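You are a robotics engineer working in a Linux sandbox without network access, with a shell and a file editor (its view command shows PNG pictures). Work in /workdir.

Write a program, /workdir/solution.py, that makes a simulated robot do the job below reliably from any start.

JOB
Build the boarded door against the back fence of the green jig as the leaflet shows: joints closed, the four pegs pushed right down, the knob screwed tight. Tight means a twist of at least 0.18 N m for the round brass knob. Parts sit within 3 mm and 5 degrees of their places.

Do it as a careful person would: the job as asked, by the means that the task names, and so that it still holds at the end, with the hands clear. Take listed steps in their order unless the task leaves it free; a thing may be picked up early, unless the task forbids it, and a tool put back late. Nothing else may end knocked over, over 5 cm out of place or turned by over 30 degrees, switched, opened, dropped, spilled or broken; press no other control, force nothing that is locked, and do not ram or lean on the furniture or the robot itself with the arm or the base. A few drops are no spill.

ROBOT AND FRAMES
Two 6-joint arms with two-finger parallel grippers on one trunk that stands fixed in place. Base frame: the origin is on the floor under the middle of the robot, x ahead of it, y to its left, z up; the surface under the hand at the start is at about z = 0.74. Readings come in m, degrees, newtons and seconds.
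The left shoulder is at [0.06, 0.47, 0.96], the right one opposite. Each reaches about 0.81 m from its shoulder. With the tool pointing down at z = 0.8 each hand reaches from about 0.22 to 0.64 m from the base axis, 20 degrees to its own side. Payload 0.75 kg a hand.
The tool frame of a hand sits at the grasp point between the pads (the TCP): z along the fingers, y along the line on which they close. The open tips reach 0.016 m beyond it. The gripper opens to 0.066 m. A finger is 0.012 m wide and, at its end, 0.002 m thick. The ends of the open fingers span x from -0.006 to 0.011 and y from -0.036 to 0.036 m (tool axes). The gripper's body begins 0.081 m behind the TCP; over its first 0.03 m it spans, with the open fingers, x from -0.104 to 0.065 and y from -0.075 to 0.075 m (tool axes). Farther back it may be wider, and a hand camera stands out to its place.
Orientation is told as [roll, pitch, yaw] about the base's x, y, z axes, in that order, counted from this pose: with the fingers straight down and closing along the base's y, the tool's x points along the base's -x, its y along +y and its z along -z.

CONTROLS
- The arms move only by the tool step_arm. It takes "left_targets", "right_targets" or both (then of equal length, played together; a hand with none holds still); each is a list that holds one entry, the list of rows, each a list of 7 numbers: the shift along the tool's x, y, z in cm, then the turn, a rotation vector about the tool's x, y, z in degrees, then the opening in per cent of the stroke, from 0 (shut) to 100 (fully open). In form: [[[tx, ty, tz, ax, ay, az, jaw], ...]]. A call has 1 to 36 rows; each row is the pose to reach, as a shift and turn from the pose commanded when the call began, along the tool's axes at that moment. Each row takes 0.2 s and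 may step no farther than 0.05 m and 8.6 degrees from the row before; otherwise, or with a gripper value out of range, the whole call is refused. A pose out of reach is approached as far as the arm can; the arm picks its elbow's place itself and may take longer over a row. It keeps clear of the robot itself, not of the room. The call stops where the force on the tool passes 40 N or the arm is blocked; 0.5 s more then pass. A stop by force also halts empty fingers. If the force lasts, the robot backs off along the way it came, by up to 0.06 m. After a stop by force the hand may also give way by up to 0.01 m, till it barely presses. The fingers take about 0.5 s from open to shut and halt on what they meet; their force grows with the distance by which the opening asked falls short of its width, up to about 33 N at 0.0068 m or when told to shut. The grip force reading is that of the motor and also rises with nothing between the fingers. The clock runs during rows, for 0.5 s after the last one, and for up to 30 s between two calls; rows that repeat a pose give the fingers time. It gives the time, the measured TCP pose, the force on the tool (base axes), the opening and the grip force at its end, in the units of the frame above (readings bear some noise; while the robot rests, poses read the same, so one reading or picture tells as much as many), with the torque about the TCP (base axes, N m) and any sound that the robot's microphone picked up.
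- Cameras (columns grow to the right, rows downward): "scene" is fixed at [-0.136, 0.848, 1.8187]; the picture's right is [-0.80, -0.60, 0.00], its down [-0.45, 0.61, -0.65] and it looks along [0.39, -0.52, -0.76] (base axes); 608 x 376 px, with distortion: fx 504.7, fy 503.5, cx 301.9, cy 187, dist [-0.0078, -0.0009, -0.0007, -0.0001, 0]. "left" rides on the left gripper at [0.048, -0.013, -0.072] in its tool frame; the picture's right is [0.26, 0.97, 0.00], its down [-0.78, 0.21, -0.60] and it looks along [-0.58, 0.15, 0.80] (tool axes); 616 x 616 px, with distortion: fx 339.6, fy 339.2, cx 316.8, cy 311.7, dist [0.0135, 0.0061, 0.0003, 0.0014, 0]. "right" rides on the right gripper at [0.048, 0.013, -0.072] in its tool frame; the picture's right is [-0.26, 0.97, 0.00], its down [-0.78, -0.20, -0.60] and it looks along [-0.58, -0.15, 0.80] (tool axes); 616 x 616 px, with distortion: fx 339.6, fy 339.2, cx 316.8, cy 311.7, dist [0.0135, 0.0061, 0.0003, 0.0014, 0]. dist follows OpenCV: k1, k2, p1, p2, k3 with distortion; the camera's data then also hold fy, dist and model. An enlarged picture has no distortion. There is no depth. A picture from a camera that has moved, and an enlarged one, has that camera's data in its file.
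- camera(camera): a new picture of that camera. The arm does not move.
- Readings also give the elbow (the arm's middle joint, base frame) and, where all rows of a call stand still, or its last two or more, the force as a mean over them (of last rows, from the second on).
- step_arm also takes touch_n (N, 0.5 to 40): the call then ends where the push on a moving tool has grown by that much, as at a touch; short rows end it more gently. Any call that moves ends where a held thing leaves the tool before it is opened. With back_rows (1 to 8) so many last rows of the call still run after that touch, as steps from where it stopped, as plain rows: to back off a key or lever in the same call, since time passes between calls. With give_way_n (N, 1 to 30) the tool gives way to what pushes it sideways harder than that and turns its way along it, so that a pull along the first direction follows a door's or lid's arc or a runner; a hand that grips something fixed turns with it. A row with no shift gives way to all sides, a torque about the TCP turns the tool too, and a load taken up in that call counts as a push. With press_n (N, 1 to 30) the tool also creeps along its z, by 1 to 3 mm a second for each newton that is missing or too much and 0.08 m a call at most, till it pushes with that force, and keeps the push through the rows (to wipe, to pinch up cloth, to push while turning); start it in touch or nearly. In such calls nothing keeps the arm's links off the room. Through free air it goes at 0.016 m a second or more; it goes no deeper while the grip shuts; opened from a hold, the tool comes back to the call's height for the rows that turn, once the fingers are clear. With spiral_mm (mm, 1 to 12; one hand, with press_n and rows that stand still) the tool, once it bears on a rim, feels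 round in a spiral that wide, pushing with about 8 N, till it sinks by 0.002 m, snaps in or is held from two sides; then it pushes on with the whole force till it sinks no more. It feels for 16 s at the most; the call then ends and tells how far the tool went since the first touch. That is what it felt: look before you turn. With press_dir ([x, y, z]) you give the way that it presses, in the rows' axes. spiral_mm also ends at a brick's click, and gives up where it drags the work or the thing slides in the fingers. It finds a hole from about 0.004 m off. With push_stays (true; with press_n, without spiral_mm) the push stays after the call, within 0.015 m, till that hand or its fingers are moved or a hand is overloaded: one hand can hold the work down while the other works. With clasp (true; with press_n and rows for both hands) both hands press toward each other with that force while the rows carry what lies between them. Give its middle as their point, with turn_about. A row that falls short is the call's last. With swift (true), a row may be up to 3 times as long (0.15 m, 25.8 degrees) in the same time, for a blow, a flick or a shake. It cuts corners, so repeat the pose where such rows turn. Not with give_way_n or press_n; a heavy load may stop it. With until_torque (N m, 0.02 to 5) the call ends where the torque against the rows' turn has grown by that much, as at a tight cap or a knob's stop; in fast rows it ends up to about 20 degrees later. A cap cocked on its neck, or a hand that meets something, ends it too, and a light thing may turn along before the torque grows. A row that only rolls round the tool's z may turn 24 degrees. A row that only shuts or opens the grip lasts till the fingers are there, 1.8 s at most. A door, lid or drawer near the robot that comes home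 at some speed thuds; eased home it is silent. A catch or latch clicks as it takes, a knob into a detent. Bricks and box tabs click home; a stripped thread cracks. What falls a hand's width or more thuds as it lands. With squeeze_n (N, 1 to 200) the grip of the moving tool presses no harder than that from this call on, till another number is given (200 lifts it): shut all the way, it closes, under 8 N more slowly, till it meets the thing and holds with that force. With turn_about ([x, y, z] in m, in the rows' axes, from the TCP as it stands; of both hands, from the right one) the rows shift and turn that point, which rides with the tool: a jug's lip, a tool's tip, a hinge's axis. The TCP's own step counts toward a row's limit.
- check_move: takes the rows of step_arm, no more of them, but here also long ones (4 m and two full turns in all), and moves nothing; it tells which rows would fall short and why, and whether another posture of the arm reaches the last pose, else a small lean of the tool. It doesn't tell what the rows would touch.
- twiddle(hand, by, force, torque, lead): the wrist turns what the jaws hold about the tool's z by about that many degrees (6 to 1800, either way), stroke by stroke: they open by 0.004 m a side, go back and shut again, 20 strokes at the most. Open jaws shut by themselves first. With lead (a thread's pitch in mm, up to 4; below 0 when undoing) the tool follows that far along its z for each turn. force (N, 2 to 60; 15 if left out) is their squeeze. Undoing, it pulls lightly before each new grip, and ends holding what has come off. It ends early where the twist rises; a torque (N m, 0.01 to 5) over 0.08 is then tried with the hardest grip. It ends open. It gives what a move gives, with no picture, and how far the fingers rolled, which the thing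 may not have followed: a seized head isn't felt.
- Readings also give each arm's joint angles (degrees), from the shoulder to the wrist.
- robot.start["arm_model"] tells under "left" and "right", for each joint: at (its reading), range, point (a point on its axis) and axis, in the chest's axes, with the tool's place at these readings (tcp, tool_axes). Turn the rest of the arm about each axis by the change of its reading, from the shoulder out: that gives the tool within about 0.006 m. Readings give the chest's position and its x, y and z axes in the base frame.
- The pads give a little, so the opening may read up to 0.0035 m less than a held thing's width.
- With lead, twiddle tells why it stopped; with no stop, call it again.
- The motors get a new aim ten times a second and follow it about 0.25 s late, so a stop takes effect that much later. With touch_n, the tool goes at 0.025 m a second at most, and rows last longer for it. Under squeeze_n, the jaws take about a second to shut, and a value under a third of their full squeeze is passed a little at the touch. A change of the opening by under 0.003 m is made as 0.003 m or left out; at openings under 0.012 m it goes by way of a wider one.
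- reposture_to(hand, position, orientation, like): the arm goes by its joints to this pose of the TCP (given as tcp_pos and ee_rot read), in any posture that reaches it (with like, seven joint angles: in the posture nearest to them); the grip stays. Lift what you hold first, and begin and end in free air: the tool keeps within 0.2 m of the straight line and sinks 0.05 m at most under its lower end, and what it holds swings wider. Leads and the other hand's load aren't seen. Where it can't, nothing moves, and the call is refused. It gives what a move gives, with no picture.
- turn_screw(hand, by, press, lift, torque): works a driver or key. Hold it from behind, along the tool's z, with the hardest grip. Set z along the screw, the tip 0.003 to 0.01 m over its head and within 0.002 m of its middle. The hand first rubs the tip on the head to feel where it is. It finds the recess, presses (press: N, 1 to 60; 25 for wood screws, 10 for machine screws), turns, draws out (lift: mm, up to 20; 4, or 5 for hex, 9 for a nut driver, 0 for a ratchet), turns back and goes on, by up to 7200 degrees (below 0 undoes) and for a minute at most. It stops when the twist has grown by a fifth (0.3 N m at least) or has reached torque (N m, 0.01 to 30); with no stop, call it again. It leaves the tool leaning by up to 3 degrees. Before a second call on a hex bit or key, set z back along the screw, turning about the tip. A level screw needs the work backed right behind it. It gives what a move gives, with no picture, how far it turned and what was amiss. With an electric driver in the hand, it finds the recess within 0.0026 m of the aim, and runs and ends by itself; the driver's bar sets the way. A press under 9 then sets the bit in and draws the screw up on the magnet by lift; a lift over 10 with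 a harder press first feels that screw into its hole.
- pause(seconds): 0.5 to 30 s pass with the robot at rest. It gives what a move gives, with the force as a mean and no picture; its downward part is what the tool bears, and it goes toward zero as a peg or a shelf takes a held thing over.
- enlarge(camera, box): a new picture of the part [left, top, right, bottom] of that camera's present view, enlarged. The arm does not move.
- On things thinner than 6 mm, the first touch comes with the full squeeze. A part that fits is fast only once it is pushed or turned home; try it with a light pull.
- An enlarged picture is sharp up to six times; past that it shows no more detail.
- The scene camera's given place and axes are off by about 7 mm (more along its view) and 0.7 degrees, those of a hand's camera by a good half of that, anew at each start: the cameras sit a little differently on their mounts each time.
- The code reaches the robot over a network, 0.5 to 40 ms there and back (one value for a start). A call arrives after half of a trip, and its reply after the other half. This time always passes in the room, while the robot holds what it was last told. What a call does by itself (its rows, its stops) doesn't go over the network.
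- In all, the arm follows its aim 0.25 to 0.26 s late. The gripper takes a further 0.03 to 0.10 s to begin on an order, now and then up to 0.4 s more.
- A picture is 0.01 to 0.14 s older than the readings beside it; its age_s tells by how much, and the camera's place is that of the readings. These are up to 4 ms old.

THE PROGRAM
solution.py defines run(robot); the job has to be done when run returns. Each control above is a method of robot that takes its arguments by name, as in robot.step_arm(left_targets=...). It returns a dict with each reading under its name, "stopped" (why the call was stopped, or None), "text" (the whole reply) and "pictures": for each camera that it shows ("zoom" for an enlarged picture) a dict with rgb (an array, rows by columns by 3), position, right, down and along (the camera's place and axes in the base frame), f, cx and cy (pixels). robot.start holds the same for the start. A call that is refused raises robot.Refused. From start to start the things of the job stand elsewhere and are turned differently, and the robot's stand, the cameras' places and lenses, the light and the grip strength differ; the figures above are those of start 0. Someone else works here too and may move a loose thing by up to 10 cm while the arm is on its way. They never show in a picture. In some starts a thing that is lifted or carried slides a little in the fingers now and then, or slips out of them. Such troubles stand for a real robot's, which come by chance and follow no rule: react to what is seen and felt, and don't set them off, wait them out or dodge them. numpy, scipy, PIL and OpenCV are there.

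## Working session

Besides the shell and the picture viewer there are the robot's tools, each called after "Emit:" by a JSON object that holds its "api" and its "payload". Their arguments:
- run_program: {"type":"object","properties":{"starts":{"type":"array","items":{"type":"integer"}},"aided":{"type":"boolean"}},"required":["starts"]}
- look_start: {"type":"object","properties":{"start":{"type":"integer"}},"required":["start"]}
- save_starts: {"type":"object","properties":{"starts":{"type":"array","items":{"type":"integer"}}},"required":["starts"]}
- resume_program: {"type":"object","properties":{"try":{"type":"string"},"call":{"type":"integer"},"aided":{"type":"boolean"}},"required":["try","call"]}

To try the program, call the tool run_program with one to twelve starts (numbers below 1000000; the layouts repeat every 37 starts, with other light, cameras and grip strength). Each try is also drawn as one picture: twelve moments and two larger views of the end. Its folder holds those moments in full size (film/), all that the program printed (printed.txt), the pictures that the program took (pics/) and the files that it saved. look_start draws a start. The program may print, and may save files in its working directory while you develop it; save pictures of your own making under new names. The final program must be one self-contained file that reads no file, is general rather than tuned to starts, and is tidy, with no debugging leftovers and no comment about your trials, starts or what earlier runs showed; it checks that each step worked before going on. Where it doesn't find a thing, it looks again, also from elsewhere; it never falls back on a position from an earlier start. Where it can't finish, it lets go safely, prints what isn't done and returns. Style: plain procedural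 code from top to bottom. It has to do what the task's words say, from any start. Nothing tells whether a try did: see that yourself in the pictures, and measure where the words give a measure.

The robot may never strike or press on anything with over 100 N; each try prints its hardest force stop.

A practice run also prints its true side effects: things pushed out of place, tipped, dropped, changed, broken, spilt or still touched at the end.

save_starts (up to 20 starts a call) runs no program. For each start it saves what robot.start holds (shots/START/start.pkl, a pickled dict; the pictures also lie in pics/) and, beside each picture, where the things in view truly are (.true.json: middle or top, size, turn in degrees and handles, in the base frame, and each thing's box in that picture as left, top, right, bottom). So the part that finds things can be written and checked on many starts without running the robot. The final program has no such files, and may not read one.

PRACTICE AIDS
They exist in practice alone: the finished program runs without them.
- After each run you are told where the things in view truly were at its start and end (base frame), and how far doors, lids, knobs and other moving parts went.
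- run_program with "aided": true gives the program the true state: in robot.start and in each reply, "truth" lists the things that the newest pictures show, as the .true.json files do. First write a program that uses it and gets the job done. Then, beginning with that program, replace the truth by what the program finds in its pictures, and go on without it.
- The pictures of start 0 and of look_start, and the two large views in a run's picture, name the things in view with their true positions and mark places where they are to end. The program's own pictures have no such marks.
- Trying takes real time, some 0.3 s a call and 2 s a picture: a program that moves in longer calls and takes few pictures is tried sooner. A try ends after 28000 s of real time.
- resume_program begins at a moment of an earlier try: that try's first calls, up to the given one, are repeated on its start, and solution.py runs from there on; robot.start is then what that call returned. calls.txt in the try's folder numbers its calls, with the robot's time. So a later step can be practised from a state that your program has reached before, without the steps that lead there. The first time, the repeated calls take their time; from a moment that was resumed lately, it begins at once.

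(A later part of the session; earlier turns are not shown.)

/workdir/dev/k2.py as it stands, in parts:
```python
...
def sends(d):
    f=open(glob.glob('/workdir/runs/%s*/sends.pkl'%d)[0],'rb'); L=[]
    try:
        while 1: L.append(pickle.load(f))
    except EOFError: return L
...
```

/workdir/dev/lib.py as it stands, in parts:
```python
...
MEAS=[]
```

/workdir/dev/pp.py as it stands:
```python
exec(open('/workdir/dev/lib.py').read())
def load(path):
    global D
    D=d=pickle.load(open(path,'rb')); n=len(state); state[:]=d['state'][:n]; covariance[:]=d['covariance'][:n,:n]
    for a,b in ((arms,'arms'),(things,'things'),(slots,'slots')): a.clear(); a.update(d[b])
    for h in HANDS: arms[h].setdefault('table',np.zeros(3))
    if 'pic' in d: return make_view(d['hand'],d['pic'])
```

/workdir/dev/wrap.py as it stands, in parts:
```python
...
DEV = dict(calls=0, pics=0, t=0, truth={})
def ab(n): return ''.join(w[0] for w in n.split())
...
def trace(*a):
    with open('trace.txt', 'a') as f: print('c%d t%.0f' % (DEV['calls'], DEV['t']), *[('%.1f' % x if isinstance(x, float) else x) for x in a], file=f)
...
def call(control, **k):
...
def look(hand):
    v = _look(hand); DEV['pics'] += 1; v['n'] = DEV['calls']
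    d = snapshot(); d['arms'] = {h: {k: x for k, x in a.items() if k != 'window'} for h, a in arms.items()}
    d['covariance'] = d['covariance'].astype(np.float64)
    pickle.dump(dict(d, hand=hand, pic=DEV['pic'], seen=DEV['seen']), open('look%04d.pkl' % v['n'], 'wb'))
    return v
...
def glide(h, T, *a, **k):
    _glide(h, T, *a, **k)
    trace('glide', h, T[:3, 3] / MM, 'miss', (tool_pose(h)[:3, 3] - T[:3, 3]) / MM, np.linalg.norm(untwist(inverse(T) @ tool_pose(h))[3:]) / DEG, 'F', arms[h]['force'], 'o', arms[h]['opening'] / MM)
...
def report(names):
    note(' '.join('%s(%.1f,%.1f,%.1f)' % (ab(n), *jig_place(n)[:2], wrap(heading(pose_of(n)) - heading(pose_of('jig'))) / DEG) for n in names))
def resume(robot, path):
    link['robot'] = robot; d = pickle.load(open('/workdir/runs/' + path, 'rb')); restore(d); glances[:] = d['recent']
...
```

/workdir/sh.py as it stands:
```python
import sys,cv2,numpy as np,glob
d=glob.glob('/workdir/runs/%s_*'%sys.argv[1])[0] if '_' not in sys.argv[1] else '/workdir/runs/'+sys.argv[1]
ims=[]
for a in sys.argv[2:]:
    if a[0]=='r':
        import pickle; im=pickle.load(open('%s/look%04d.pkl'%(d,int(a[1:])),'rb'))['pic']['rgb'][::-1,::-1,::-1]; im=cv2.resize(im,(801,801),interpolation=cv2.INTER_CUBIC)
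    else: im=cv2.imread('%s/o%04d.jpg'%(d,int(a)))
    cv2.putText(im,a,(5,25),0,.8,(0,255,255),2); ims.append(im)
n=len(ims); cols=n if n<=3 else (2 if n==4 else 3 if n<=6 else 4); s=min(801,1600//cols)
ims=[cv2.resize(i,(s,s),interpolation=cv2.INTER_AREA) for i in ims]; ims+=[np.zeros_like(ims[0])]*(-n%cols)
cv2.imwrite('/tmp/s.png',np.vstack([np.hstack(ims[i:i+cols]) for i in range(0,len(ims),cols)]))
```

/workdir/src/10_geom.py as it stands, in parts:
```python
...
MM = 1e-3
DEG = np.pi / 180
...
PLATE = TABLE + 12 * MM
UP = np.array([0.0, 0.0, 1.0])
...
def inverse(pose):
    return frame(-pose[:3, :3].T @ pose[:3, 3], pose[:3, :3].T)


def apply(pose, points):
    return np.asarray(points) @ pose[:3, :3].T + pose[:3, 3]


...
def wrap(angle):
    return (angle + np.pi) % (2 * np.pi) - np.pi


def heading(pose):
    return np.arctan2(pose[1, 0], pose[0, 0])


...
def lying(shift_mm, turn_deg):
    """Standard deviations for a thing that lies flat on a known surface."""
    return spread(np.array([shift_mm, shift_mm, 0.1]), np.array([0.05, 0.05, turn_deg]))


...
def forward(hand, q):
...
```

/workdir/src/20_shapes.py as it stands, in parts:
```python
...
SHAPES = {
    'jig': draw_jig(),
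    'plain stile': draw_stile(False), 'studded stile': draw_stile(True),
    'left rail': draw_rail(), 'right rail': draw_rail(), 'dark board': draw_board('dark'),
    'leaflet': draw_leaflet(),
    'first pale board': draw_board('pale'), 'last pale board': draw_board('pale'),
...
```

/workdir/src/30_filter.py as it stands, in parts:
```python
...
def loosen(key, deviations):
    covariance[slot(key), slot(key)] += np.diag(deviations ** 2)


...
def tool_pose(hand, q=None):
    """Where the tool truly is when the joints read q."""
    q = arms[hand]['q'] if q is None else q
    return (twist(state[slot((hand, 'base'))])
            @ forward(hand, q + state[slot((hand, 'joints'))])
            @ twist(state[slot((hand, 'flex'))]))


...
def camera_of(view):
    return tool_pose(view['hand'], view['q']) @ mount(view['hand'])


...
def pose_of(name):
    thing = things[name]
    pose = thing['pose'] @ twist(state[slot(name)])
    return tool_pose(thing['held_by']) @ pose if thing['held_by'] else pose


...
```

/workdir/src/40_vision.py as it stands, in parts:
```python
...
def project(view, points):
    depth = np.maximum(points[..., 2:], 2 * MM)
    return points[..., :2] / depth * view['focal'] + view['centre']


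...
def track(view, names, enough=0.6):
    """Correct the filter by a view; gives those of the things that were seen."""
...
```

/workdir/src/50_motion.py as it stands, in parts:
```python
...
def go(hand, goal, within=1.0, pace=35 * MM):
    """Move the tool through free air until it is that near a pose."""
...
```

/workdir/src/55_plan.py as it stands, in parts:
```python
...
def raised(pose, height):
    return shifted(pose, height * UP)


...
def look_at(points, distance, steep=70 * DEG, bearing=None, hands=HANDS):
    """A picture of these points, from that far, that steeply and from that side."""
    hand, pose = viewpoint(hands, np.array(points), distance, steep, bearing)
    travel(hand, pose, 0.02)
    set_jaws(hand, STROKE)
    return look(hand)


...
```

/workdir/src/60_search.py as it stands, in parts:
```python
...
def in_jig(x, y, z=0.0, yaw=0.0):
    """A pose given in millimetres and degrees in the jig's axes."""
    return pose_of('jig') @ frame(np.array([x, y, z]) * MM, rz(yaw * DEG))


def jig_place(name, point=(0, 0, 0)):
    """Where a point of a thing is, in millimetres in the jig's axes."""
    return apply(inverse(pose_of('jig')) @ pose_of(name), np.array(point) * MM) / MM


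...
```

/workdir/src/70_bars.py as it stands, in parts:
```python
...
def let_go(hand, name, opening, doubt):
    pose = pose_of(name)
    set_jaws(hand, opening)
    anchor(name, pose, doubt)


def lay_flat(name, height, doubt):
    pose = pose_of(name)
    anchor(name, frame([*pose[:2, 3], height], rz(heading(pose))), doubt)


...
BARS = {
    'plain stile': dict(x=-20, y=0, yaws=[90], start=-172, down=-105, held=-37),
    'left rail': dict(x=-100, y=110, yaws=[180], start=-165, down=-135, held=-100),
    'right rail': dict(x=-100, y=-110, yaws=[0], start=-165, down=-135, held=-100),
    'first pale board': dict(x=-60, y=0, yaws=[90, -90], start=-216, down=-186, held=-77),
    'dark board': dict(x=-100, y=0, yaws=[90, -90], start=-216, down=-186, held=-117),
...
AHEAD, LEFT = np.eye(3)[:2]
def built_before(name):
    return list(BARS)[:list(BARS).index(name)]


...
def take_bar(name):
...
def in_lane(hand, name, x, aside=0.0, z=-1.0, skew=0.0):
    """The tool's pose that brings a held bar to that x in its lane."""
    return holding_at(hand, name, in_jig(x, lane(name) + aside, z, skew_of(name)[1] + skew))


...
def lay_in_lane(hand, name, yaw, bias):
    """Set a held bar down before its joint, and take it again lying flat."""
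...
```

```bash
cd /workdir && export OMP_NUM_THREADS=1 && cat > dev/h6.py <<'E'
exec(open('/workdir/dev/pp.py').read())
import re
for run in sys.argv[1:]:
    d='runs/'+run; S={}
    with open(d+'/sends.pkl','rb') as f:
        while True:
            try: e=pickle.load(f); S[e['n']]=e
            except EOFError: break
    name=None; base=None
    for l in open(d+'/trace.txt'):
        n=int(l.split()[0][1:])
        if '=====' in l: name=l.split('===== ')[1].strip()
        if not name or 'board' not in name: continue
        if '# down' in l:
            e=S[max(k for k in S if k<=n)]; base=forward(e['hand'],e['q']); k=0
            lk=max(int(f[-8:-4]) for f in glob.glob(d+'/look*.pkl') if int(f[-8:-4])<n)
            v=load(f'{d}/look{lk:04d}.pkl'); track(v,['jig']+built_before(name)+[name])
            yaw=lambda b: wrap(2*(heading(pose_of(b))-heading(pose_of('jig'))-BARS[b]['yaws'][0]*DEG))/2/DEG
            R=tool_pose(e['hand'])[:3,:3]
            print(run,name,'look',lk,'board y %.1f yaw %.1f'%(jig_place(name)[1],yaw(name)),'mouth %.1f %.1f'%(jig_place('left rail',(60,20,0))[1],jig_place('right rail',(-60,20,0))[1]),'tool along %.0f'%((tool_pose(e['hand'])[1,3]-pose_of(name)[1,3])/MM),'z',R[:,2],'y',R[:,1],MEAS[-1])
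        if '# stroke' in l and k<5:
            k+=1; e=S[n]; P=forward(e['hand'],e['q']); r=Rotation.from_matrix(P[:3,:3]@base[:3,:3].T).as_rotvec()/DEG
            if k==1 or 'stroke 0' not in l: print('    ',l.split('#')[1].split('[')[0],(P-base)[:3,3]/MM,'rot',r)
E
python3 dev/h6.py 028_start7 028_start8 028_start10 028_start11 028_start2 | cut -c1-190
```

```text
028_start7 first pale board look 254 board y 2.4 yaw -0.2 mouth 91.5 -89.9 tool along 4 z [ 0.01 -0.11 -0.99] y [-1.   -0.   -0.01] j:0.97 lr:0.81 fpb:0.76 /1
      stroke 0 -170.1  [ 7.4 -2.  -0.1] rot [ 0.38  0.32 -1.34]
      stroke 1 -173.0  [ 7.5 -2.  -0.1] rot [ 0.38  0.32 -1.24]
      stroke 2 -172.9  [ 7.9 -1.5 -0.1] rot [ 0.48  0.33 -1.24]
      stroke 3 -172.5  [ 7.9 -1.9 -0.1] rot [ 0.38  0.32 -1.14]
      stroke 4 -172.5  [ 8.  -1.3 -0. ] rot [ 0.48  0.33 -1.14]
028_start7 first pale board look 305 board y 2.1 yaw -0.1 mouth 91.5 -91.1 tool along -4 z [ 0.   -0.13 -0.99] y [1.   0.01 0.  ] j:0.93 rr:0.98 fpb:0.95 /3
      stroke 0 -170.9  [ 7.2 -3.7  0.1] rot [0.11 1.   0.46]
      stroke 1 -174.2  [ 8.9 -4.2 -0.5] rot [-0.15  0.58  1.01]
      stroke 2 -172.4  [ 9.4 -3.4 -0.1] rot [0.12 0.91 1.17]
      stroke 3 -172.1  [10. -5. -0.] rot [-0.27  0.77  1.38]
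      stroke 4 -171.4  [11.4 -4.4 -0.2] rot [-0.1   1.08  1.64]
028_start7 dark board look 367 board y 3.8 yaw -0.1 mouth 91.4 -90.1 tool along 4 z [-0.   -0.11 -0.99] y [-1.   -0.01  0.  ] j:0.95 lr:0.87 db:0.87 /4
      stroke 0 -172.1  [14.4  0.2 -0.1] rot [-0.2  -0.02  0.5 ]
028_start7 last pale board look 420 board y 0.0 yaw -0.0 mouth 91.2 -90.2 tool along -25 z [ 0.01  0.48 -0.88] y [1.   0.   0.01] j:0.88 rr:0.79 db:0.90 lpb:0.86 /4
      stroke 0 -171.6  [15.6 -1.5  0.1] rot [ 0.1   0.01 -0.1 ]
028_start8 first pale board look 256 board y 0.3 yaw -0.1 mouth 89.4 -90.2 tool along 3 z [ 0.01 -0.12 -0.99] y [-1.   -0.01 -0.01] j:0.96 lr:0.85 fpb:0.75 /1
      stroke 0 -170.4  [ 7.9 -0.6 -0.2] rot [ 0.64  0.34 -1.03]
      stroke 1 -173.0  [ 8.  -0.5 -0.2] rot [ 0.64  0.33 -1.13]
      stroke 2 -172.9  [ 8.4 -0.1 -0.2] rot [ 0.94  0.31 -0.92]
      stroke 3 -172.6  [ 8.4 -0.2 -0.2] rot [ 0.84  0.31 -1.03]
      stroke 4 -172.5  [ 8.3 -0.1 -0.3] rot [ 0.63  0.24 -0.92]
028_start8 first pale board look 305 board y -0.5 yaw -0.0 mouth 89.7 -91.1 tool along 0 z [ 0.04 -0.13 -0.99] y [1.   0.   0.04] rr:0.96 fpb:0.95 /2
      stroke 0 -170.9  [15.3  0.8  0.1] rot [ 0.08 -0.21  0.12]
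028_start8 dark board look 360 board y 0.7 yaw 0.5 mouth 91.3 -90.7 tool along 8 z [ 0.01 -0.24 -0.97] y [-1.   -0.01 -0.01] j:0.97 lr:0.83 db:0.87 /3
      stroke 0 -172.0  [15.7  0.7  0. ] rot [ 0.09 -0.11  0.32]
028_start8 last pale board look 408 board y -1.5 yaw 0.1 mouth 90.9 -90.7 tool along -5 z [ 0.    0.24 -0.97] y [1. 0. 0.] j:0.97 rr:0.80 db:0.90 lpb:0.92 /5
      stroke 0 -171.8  [15.4  0.2  0. ] rot [ 0.1   0.01 -0.1 ]
028_start10 first pale board look 260 board y 1.2 yaw 0.1 mouth 91.0 -89.0 tool along 7 z [ 0.01 -0.24 -0.97] y [-1.    0.   -0.01] j:0.97 lr:0.79 fpb:0.91 /2
      stroke 0 -170.5  [ 6.8 -2.8  0.2] rot [-0.11  0.96  0.04]
      stroke 1 -174.0  [15.6  0.1  0.3] rot [-0.2  -0.29  0.48]
028_start10 dark board look 315 board y 0.8 yaw 0.1 mouth 91.4 -90.2 tool along 6 z [ 0.01 -0.25 -0.97] y [-1.   -0.01 -0.01] j:0.95 lr:0.77 db:0.92 /4
      stroke 0 -170.9  [15.4  1.1  0.3] rot [-0.1 -0.   0.3]
028_start10 last pale board look 368 board y 0.8 yaw 0.0 mouth 91.1 -90.5 tool along -24 z [ 0.    0.35 -0.94] y [1. 0. 0.] j:0.98 rr:0.84 db:0.90 lpb:0.95 /7
      stroke 0 -169.2  [15.4 -2.9 -0.2] rot [-0.11  0.18 -0.43]
028_start11 first pale board look 272 board y 0.8 yaw -0.0 mouth 90.7 -91.3 tool along -2 z [ 0.    0.01 -1.  ] y [ 1.   -0.01  0.  ] j:0.95 rr:0.87 fpb:0.77 /3
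      stroke 0 -172.7  [ 7.7 -2.  -0.1] rot [-0.08  0.59  0.42]
      stroke 1 -175.1  [ 9.  -2.2 -0.2] rot [-0.15  0.38  0.91]
      stroke 2 -173.8  [ 9.6 -2.5  0.1] rot [0.03 0.51 1.01]
      stroke 3 -173.2  [10.2 -4.5  0.2] rot [-0.47  0.44  1.21]
      stroke 4 -172.6  [11.1 -4.1 -0.1] rot [-0.38  0.55  1.42]
028_start11 dark board look 330 board y 0.9 yaw -0.2 mouth 90.9 -90.1 tool along -3 z [ 0.01 -0.01 -1.  ] y [ 1.   -0.02  0.01] j:0.92 rr:0.94 db:0.76 /3
      stroke 0 -172.7  [ 6.9 -1.2  0.1] rot [-0.25  0.37  0.  ]
      stroke 1 -175.9  [ 7.8 -1.3  0.2] rot [-0.24  0.27  0.4 ]
      stroke 2 -174.9  [ 8.3 -1.6  0.3] rot [-0.05  0.4   0.5 ]
      stroke 3 -174.5  [ 9.6 -4.4  0.1] rot [-0.45  0.35  0.8 ]
      stroke 4 -173.2  [10.9 -4.5  0.1] rot [-0.18  0.58  1.01]
028_start11 dark board look 382 board y -1.0 yaw -0.2 mouth 90.7 -91.1 tool along -6 z [ 0.   -0.01 -1.  ] y [ 1.   -0.02  0.  ] j:0.86 rr:0.84 db:0.76 /2
      stroke 0 -172.4  [14.6  0.3  0.2] rot [-0.21  0.07 -0.3 ]
028_start11 last pale board look 433 board y -0.7 yaw 0.1 mouth 91.8 -90.8 tool along -7 z [ 0.01  0.36 -0.93] y [ 1.   -0.01  0.  ] j:0.90 rr:0.80 db:0.90 lpb:0.89 /4
      stroke 0 -170.5  [16.8  0.3 -0.1] rot [ 0.07 -0.28 -0.12]
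028_start2 first pale board look 260 board y 1.2 yaw -0.2 mouth 91.1 -90.3 tool along 6 z [-0.   -0.25 -0.97] y [-1.  0.  0.] j:0.97 lr:0.82 fpb:0.90 /1
      stroke 0 -171.2  [16.8  0.8  0. ] rot [-0.  -0.   0.2]
028_start2 dark board look 310 board y 1.5 yaw -0.2 mouth 91.6 -90.5 tool along 6 z [-0.   -0.23 -0.97] y [-1.    0.01 -0.  ] j:0.97 lr:0.84 db:0.93 /3
      stroke 0 -172.4  [15.6  0.9 -0. ] rot [0.1 0.  0.4]
028_start2 last pale board look 362 board y -0.6 yaw 0.1 mouth 91.4 -90.5 tool along -4 z [ 0.    0.13 -0.99] y [ 1. -0.  0.] j:0.96 rr:0.90 lpb:0.89 /6
      stroke 0 -171.7  [17.  -0.5  0.4] rot [-0.1 -0.  -0.2]
```

```bash
cd /workdir && grep "# done" runs/028_start11/trace.txt runs/028_start8/trace.txt runs/028_start7/trace.txt | cut -c1-90 | head -30; cat > dev/x7.py <<'E'
def close_up(name, side):
    p = in_jig(-160, 90 * side, 16)[:3, 3]
    v = look_at(p + 25 * MM * np.r_[np.eye(3), -np.eye(3)], 0.13, 88 * DEG)
    for b in built_before(name) + [name]: loosen(b, lying(1, .7))
    track(v, ['jig'] + built_before(name) + [name], 0.5)
    u = project(v, apply(inverse(camera_of(v)), p)).clip(62, 550)
    z = call('enlarge', camera=v['hand'], box=[int(u[0] - 60), int(u[1] - 60), int(u[0] + 60), int(u[1] + 60)])['pictures']['zoom']['rgb']
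    cv2.imwrite('zoom%d_%d.png' % (DEV['calls'], side), z[..., ::-1]); report(built_before(name) + [name])
def run(robot):
    resume(robot, 'RUN/cp_right_rail.pkl'); name = 'first pale board'
    hand, yaw = take_bar(name); lay_in_lane(hand, name, yaw, 1.2)
    x = jig_place(name)[0]; glide(hand, in_lane(hand, name, x + 14, 1.2), 5 * MM, AHEAD); print('stroke', jig_place(name))
    v = look(hand); track(v, ['jig'] + built_before(name)); 
    for side in (1, -1):
        u = project(v, apply(inverse(camera_of(v)), in_jig(-160, 90 * side, 16)[:3, 3]))
        if 0 < u.min() and u.max() < 616:
            u = u.clip(62, 550); z = call('enlarge', camera=hand, box=[int(u[0] - 60), int(u[1] - 60), int(u[0] + 60), int(u[1] + 60)])['pictures']['zoom']['rgb']; cv2.imwrite('zoom%d_held.png' % DEV['calls'], z[..., ::-1])
    glide(hand, tool_pose(hand), MM)
    let_go(hand, name, 47 * MM, lying(1.5, 1)); lay_flat(name, PLATE, lying(2, 1)); go(hand, raised(tool_pose(hand), 35 * MM))
    for side in (1, -1): close_up(name, side)
    print(open('trace.txt').read()[-1200:])
E
sed -i 's/RUN/028_start11/' dev/x7.py; ./mk x7
```

```text
runs/028_start11/trace.txt:c98 t266 # done survey 
runs/028_start11/trace.txt:c148 t359 # done plain stile ps+-22
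runs/028_start11/trace.txt:c182 t409 # done left rail ps+-22 dr+-103
runs/028_start11/trace.txt:c248 t530 # done right rail ps+-22 dr+-103 dr--100
runs/028_start11/trace.txt:c308 t630 # done first pale board ps+-22 dr+-103 dr--100
runs/028_start11/trace.txt:c408 t796 # done dark board ps+-22 dr+-103 dr--100
runs/028_start11/trace.txt:c458 t879 # done last pale board ps+-22 dr+-103 dr--100
runs/028_start8/trace.txt:c110 t285 # done survey 
runs/028_start8/trace.txt:c159 t364 # done plain stile ps+-20
runs/028_start8/trace.txt:c195 t415 # done left rail ps+-20 dr+-100
runs/028_start8/trace.txt:c230 t469 # done right rail ps+-20 dr+-100 dr--101
runs/028_start8/trace.txt:c337 t647 # done first pale board ps+-20 dr+-100 dr--100
runs/028_start8/trace.txt:c384 t722 # done dark board ps+-20 dr+-100 dr--100
runs/028_start8/trace.txt:c432 t798 # done last pale board ps+-20 dr+-100 dr--100
runs/028_start8/trace.txt:c485 t883 # done studded stile ps+-20 ss+-180 dr+-99 dr--100
runs/028_start8/trace.txt:c516 t929 # done peg 1 ps+-20 ss+-180 dr+-99 dr--100
runs/028_start8/trace.txt:c562 t999 # done peg 2 ps+-20 ss+-180 dr+-99 dr--100
runs/028_start8/trace.txt:c588 t1040 # done peg 3 ps+-20 ss+-180 dr+-99 dr--100
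runs/028_start8/trace.txt:c616 t1079 # done peg 4 ps+-20 ss+-180 dr+-99 dr--100
runs/028_start8/trace.txt:c640 t1117 # done rose ps+-20 ss+-180 dr+-99 dr--100
runs/028_start7/trace.txt:c100 t261 # done survey 
runs/028_start7/trace.txt:c153 t357 # done plain stile ps+-22
runs/028_start7/trace.txt:c187 t408 # done left rail ps+-22 dr+-101
runs/028_start7/trace.txt:c227 t476 # done right rail ps+-22 dr+-101 dr--103
runs/028_start7/trace.txt:c343 t666 # done first pale board ps+-22 dr+-101 dr--103
runs/028_start7/trace.txt:c393 t745 # done dark board ps+-22 dr+-101 dr--103
runs/028_start7/trace.txt:c445 t833 # done last pale board ps+-22 dr+-101 dr--103
runs/028_start7/trace.txt:c499 t933 # done studded stile ps+-22 ss+-182 dr+-101 dr--103
runs/028_start7/trace.txt:c529 t976 # done peg 1 ps+-22 ss+-182 dr+-101 dr--103
runs/028_start7/trace.txt:c581 t1052 # done peg 2 ps+-22 ss+-182 dr+-101 dr--103
```

Emit:
{"api": "resume_program", "payload": {"try": "028_start11", "call": 248, "aided": true}}

```text
start 11: the program ran to its end; ended at 594 s after 42 calls; force stops 0; side effects: none; picture: runs/029_start11/film.png
truly, at the start (base frame, m): plain stile middle [0.333, 0.287, 0.75], turned -173.0 degrees; studded stile middle [0.413, -0.101, 0.758], turned -179.0 degrees; door rail middle [0.35, 0.36, 0.75], turned -90.0 degrees; door rail middle [0.389, -0.197, 0.75], turned 95.0 degrees; pale door board middle [0.349, 0.433, 0.748], turned 4.0 degrees; dark door board middle [0.294, 0.539, 0.748], turned -12.0 degrees; pale door board middle [0.308, -0.323, 0.748], turned 3.0 degrees; walnut peg middle [0.515, 0.506, 0.764], turned -89.0 degrees; walnut peg middle [0.515, 0.472, 0.764], turned -89.0 degrees; walnut peg middle [0.588, 0.336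, 0.758], turned -126.0 degrees; walnut peg middle [0.57, 0.278, 0.758], turned -127.0 degrees; brass knob rose middle [0.53, -0.225, 0.768], turned -71.0 degrees; round brass knob middle [0.55, -0.282, 0.781], turned -71.0 degrees; knob block middle [0.54, -0.254, 0.755], turned -71.0 degrees; leaflet middle [0.714, 0.041, 0.873], turned -84.0 degrees
truly, at the end (base frame, m): plain stile middle [0.475, 0.075, 0.762], turned -90.0 degrees; studded stile middle [0.413, -0.101, 0.758], turned -179.0 degrees; door rail middle [0.395, 0.185, 0.762], turned -90.0 degrees; door rail middle [0.395, -0.035, 0.762], turned 90.0 degrees; pale door board middle [0.324, 0.076, 0.76], turned -90.0 degrees; dark door board middle [0.294, 0.539, 0.748], turned -12.0 degrees; pale door board middle [0.308, -0.323, 0.748], turned 3.0 degrees; walnut peg middle [0.515, 0.506, 0.764], turned -89.0 degrees; walnut peg middle [0.515, 0.472, 0.764], turned -89.0 degrees; walnut peg middle [0.588, 0.336, 0.758], turned -126.0 degrees; walnut peg middle [0.57, 0.278, 0.758], turned -127.0 degrees; round brass knob middle [0.55, -0.282, 0.781], turned -71.0 degrees; short lattice strip middle [0.365, -0.614, 0.758], turned 0.0 degrees; short lattice strip middle [0.365, -0.648, 0.758], turned 0.0 degrees; strip rack middle [0.365, -0.665, 0.747], turned -90.0 degrees; long lattice strip middle [0.365, -0.682, 0.758], turned 0.0 degrees
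stroke [-171.9   -1.2    0.7]
 778.8] miss [0.3 0.4 0.2] 0.3 F [ 4.2 -5.4 -3.8] o 38.7
c270 t567 glide left [310.   67.5 777.8] miss [-0.7 -1.1  0.3] 0.4 F [-5.2  5.5  0.8] o 38.7
c271 t568 glide left [310.   67.5 775.3] miss [ 0.1 -2.1  0.5] 0.5 F [-0.1  0.   0.9] o 38.7
c273 t570   v273 j:0.81 rr:0.93 fpb:0.77 /2
c273 t570     err rr(0.1,-5.4) fpb(1.2,-7.0)
c275 t572 # down [-185.7   -1.3    0.2]
c276 t574 glide left [324.6  68.5 774.8] miss [-0.3 -2.   1.7] 0.4 F [-4.3  4.7  1.3] o 38.7
c277 t574   v277 rr:0.92 /1
c277 t574     err rr(0.1,-6.4)
c279 t575 glide left [324.1  66.3 776.7] miss [ 0.2 -0.2  0. ] 0.1 F [ 2.1 -2.3 -1.9] o 38.7
c281 t578 glide left [324.2  65.8 811.5] miss [ 0.6 -0.2  1.9] 0.3 F [-0.6  0.3 -3.4] o 46.7
c282 t580 glide left [324.8  65.5 820.7] miss [ 0.3 -0.7  0.3] 0.1 F [-0.5  0.2 -3.4] o 46.7
c285 t584   v285 j:0.86 ps:0.95 lr:0.92 fpb:0.95 /4
c285 t584     err ps(2.2,-6.4) lr(2.8,-4.9) fpb(0.5,-4.1)
c286 t584 # ps(-19.3,0.3,89.7) lr(-100.2,110.8,179.4) rr(-100.0,-110.9,0.4) fpb(-172.1,1.6,-90.5)
c289 t593   v289 j:0.97 rr:0.93 fpb:0.94 /2
c289 t593     err rr(-0.1,-6.2) fpb(0.7,-4.5)
c290 t593 # ps(-19.3,0.3,89.7) lr(-100.2,110.8,179.4) rr(-100.1,-110.6,-0.1) fpb(-171.9,1.2,-90.4)
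```

```bash
cd /workdir && ls runs/029_start11/zoom*; grep -n "# stroke\|# down" runs/028_start11/trace.txt | head -4 | cut -c1-100;  grep -n "# stroke\|# down" runs/028_start8/trace.txt | head -3 | cut -c1-100; python3 -c "
import cv2,glob,numpy as np
f=sorted(glob.glob('runs/029_start11/zoom*')); i=[cv2.resize(cv2.imread(x),(530,530))[::-1,::-1] for x in f]; cv2.imwrite('/tmp/s.png',np.hstack(i))"
```

```text
runs/029_start11/zoom278_held.png
runs/029_start11/zoom286_1.png
runs/029_start11/zoom290_-1.png
119:c124 t314 # down [-102.1   -1.9    0.2]
121:c125 t315 # stroke 0 -88.1 [-88.   -0.7  -0. ] [-7.   4.9  1.5]
123:c126 t318 # stroke 0 -56.0 [-55.8  -0.8  -0.2] [-7.9  4.9  1.9]
125:c127 t320 # stroke 0 -37 [-36.3  -0.9   0. ] [-7.1  5.6  2. ]
139:c133 t319 # down [-105.1    0.1    0.3]
141:c134 t321 # stroke 0 -91.1 [-88.8   1.1   0.2] [-7.1  8.2  1.7]
143:c135 t324 # stroke 0 -56.8 [-54.9   0.3   0.3] [-8.8  7.8  2.8]
```

View /tmp/s.png

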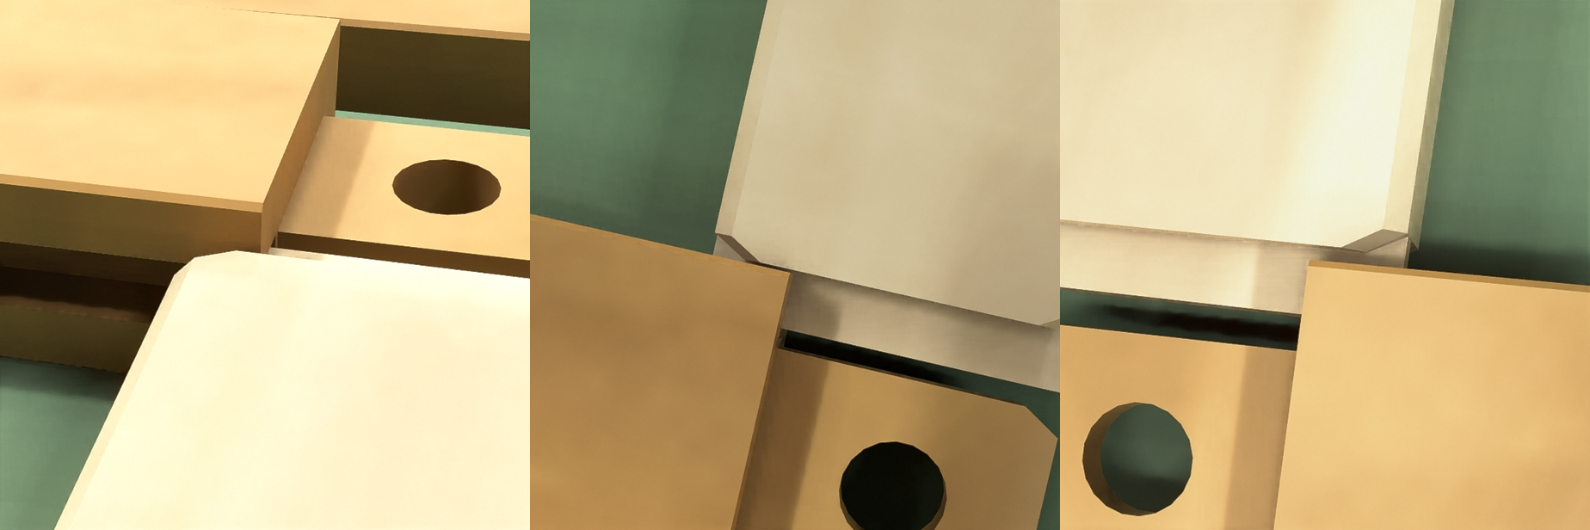

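```bash
cd /workdir && export OMP_NUM_THREADS=1 && cat > dev/h7.py <<'E'
exec(open('/workdir/dev/pp.py').read())
import re
def cases():
    for d in sorted(glob.glob('runs/02[78]_*')):
        name=None; looks=sorted(int(f[-8:-4]) for f in glob.glob(d+'/look*.pkl')); L=open(d+'/trace.txt').read().split('\n')
        for i,l in enumerate(L):
            if '=====' in l: name=l.split('===== ')[1].strip()
            if name and 'board' in name and '# down' in l:
                n=int(l.split()[0][1:]); nxt=[x for x in L[i:i+6] if '# stroke' in x or '# slide' in x]
                x=float(re.findall(r'\[\s*(-?[\d.]+)',nxt[0])[0]) if nxt else 0
                yield d,name,max(k for k in looks if k<n),x<-175
def err(n):
    c=apply(pose_of(n),SHAPES[n]['size'][2]/2*UP); t=min(D['seen'],key=lambda t:np.linalg.norm(c[:2]-t['centre'][:2])); e=(c-t['centre'])/MM
    return e if np.hypot(*e[:2])<15 else None
if __name__=='__main__':
  E=[]
  for d,name,lk,stall in cases():
    v=load(f'{d}/look{lk:04d}.pkl'); h=v['hand']; side=1 if tool_pose(h)[1,0]<0 else -1; rail='left rail' if side>0 else 'right rail'
    if err(name) is None or err(rail) is None: print(d,lk,'no truth'); continue
    e0=(err(name)-err(rail))[1]; seen=track(v,['jig']+built_before(name)+[name]); e1=(err(name)-err(rail))[1]
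    true=jig_place(name)[1]-e1-(jig_place(rail)[1]-110.4*side)
    print(d[5:],ab(name),lk,h,'sees',side,'before %.1f after %.1f true y %.1f'%(e0*side,e1*side,true),'STALL'*stall,MEAS[-1]); E.append((e0*side,e1*side))
  print(np.mean(E,0),np.std(E,0))
E
python3 dev/h7.py
```

```text
027_start1 fpb 259 left sees 1 before -0.3 after -0.6 true y 1.9 STALL lr:0.67 fpb:0.90 /3
runs/027_start1 396 no truth
027_start15 fpb 297 left sees 1 before 0.5 after 0.6 true y 0.8  j:0.97 lr:0.77 fpb:0.94 /1
027_start15 db 345 left sees 1 before 2.1 after 1.1 true y -1.3  j:0.97 lr:0.79 db:0.92 /4
027_start15 lpb 390 right sees -1 before 0.7 after -0.1 true y -1.0  j:0.89 rr:0.78 db:0.90 lpb:0.89 /5
027_start2 fpb 252 left sees 1 before 1.0 after -0.1 true y 1.6  j:0.97 lr:0.83 fpb:0.93 /5
027_start2 db 299 left sees 1 before 1.1 after -0.2 true y -1.4 STALL j:0.97 lr:0.88 db:0.96 /7
027_start2 db 359 right sees 1 before 0.3 after 0.7 true y -2.4 STALL lr:0.61 db:0.89 /5
027_start2 lpb 423 right sees -1 before 0.4 after 0.6 true y -1.1  j:0.96 rr:0.91 db:0.87 lpb:0.92 /7
027_start8 fpb 241 left sees 1 before 0.6 after -0.4 true y 0.5  j:0.94 lr:0.89 fpb:0.86 /1
027_start8 db 319 left sees 1 before 0.8 after 0.4 true y 0.4  j:0.97 lr:0.82 db:0.85 /1
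027_start8 lpb 365 right sees -1 before -1.0 after -0.7 true y -0.4  j:0.97 rr:0.83 db:0.90 lpb:0.93 /6
028_start1 fpb 338 left sees 1 before -0.6 after -0.1 true y 0.7  lr:0.68 fpb:0.94 /2
028_start1 db 388 left sees 1 before 0.1 after -0.4 true y 0.7  lr:0.73 db:0.90 /2
028_start1 lpb 438 right sees -1 before 0.8 after 1.0 true y -0.0  j:0.97 rr:0.84 db:0.90 lpb:0.91 /9
028_start10 fpb 260 left sees 1 before -0.6 after -0.4 true y 1.4 STALL j:0.97 lr:0.79 fpb:0.91 /2
028_start10 db 315 left sees 1 before 0.5 after 0.0 true y 0.3  j:0.95 lr:0.77 db:0.92 /4
028_start10 lpb 368 right sees -1 before 0.3 after -0.4 true y 0.6  j:0.98 rr:0.84 db:0.90 lpb:0.95 /7
028_start11 fpb 272 left sees -1 before 0.7 after 1.3 true y 2.4 STALL j:0.95 rr:0.87 fpb:0.77 /3
028_start11 db 330 left sees -1 before 0.9 after 0.8 true y 1.4 STALL j:0.92 rr:0.94 db:0.76 /3
028_start11 db 382 left sees -1 before 1.4 after 0.9 true y 0.4  j:0.86 rr:0.84 db:0.76 /2
028_start11 lpb 433 right sees -1 before -0.6 after -0.7 true y -0.5  j:0.90 rr:0.80 db:0.90 lpb:0.89 /4
028_start2 fpb 260 left sees 1 before -0.7 after -0.5 true y 1.3  j:0.97 lr:0.82 fpb:0.90 /1
028_start2 db 310 left sees 1 before 0.7 after -0.3 true y 1.3  j:0.97 lr:0.84 db:0.93 /3
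028_start2 lpb 362 right sees -1 before -2.5 after 1.8 true y -0.5  j:0.96 rr:0.90 lpb:0.89 /11
028_start7 fpb 254 left sees 1 before 2.4 after 2.6 true y -0.9 STALL j:0.97 lr:0.81 fpb:0.76 /1
028_start7 fpb 305 left sees -1 before 1.4 after 0.8 true y 3.4 STALL j:0.93 rr:0.98 fpb:0.95 /3
028_start7 db 367 left sees 1 before 0.3 after 1.8 true y 1.1  j:0.95 lr:0.87 db:0.87 /4
028_start7 lpb 420 right sees -1 before 0.9 after 0.6 true y 0.4  j:0.88 rr:0.79 db:0.90 lpb:0.86 /4
028_start8 fpb 256 left sees 1 before 1.8 after 1.4 true y -0.3 STALL j:0.96 lr:0.85 fpb:0.75 /1
028_start8 fpb 305 left sees -1 before 0.3 after 0.9 true y 0.9  rr:0.96 fpb:0.95 /2
028_start8 db 360 left sees 1 before 0.7 after 0.4 true y -0.3  j:0.97 lr:0.83 db:0.87 /3
028_start8 lpb 408 right sees -1 before 0.4 after 0.2 true y -1.1  j:0.97 rr:0.80 db:0.90 lpb:0.92 /5
[0.47 0.4 ] [0.94 0.81]
```

```bash
cd /workdir && awk '/===== right rail/{f=1} f' runs/028_start11/trace.txt | head -24 | cut -c1-170; python3 sh.py 028_start11 $(awk '/===== right rail/{f=1} f' runs/028_start11/trace.txt | grep -o " v[0-9]*" | uniq | head -4 | tr -d 'v ')
```

```text
c182 t409 ===== right rail
c186 t420 glide right [ 342.3 -206.3  807.5] miss [ 0.2  0.4 -0.9] 0.3 F [ 0.9 -0.1  1.3] o 65.9
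c188 t421   v188 ss:0.86 l:0.94 lpb:0.74 kb:0.97 k:0.93 r:0.97 /14
c188 t421     err ss(-1.2,-5.8) lpb(-3.6,-6.6) kb(-3.0,-7.2) k(-3.7,-7.6) r(-2.0,-7.7)
c188 t421   v188 rr:0.17 /6
c188 t421   v188 rr:0.18 /7
c188 t421   v188 rr:0.19 /4
c190 t426 glide right [ 340.6 -207.3  844.9] miss [ 1.2  0.2 -1.2] 0.3 F [ 0.1 -0.9 -4.1] o 57.9
c194 t434 glide left [ 298.4  460.6 1040.4] miss [-0.4  0.1 -0.3] 0.2 F [ 0.2  1.4 -3.3] o 65.9
c199 t440   v199 j:0.97 /2
c199 t440   v199 rr:0.24 /3
c199 t440   v199 rr:0.27 /28
c201 t444   v201 j:0.90 /1
c203 t448   v203 j:0.99 /1
c205 t452   v205 j:0.98 /1
c207 t456   v207 j:0.80 ss:0.90 lpb:0.65 /3
c207 t456     err ss(-1.1,-5.8) lpb(-4.2,-6.7)
c207 t456   v207 rr:0.79 /2
c207 t456   v207 rr:0.75 /1
c209 t462   v209 rr:0.93 /1
c209 t462     err rr(-3.2,-5.1)
c209 t462 # side right rail 80.8 1
c213 t477 glide right [ 247.4 -209.7  808.2] miss [-0.1  1.1  1.2] 0.3 F [-0.2  1.3  2.2] o 65.9
c215 t478   v215 lpb:0.76 /2
```

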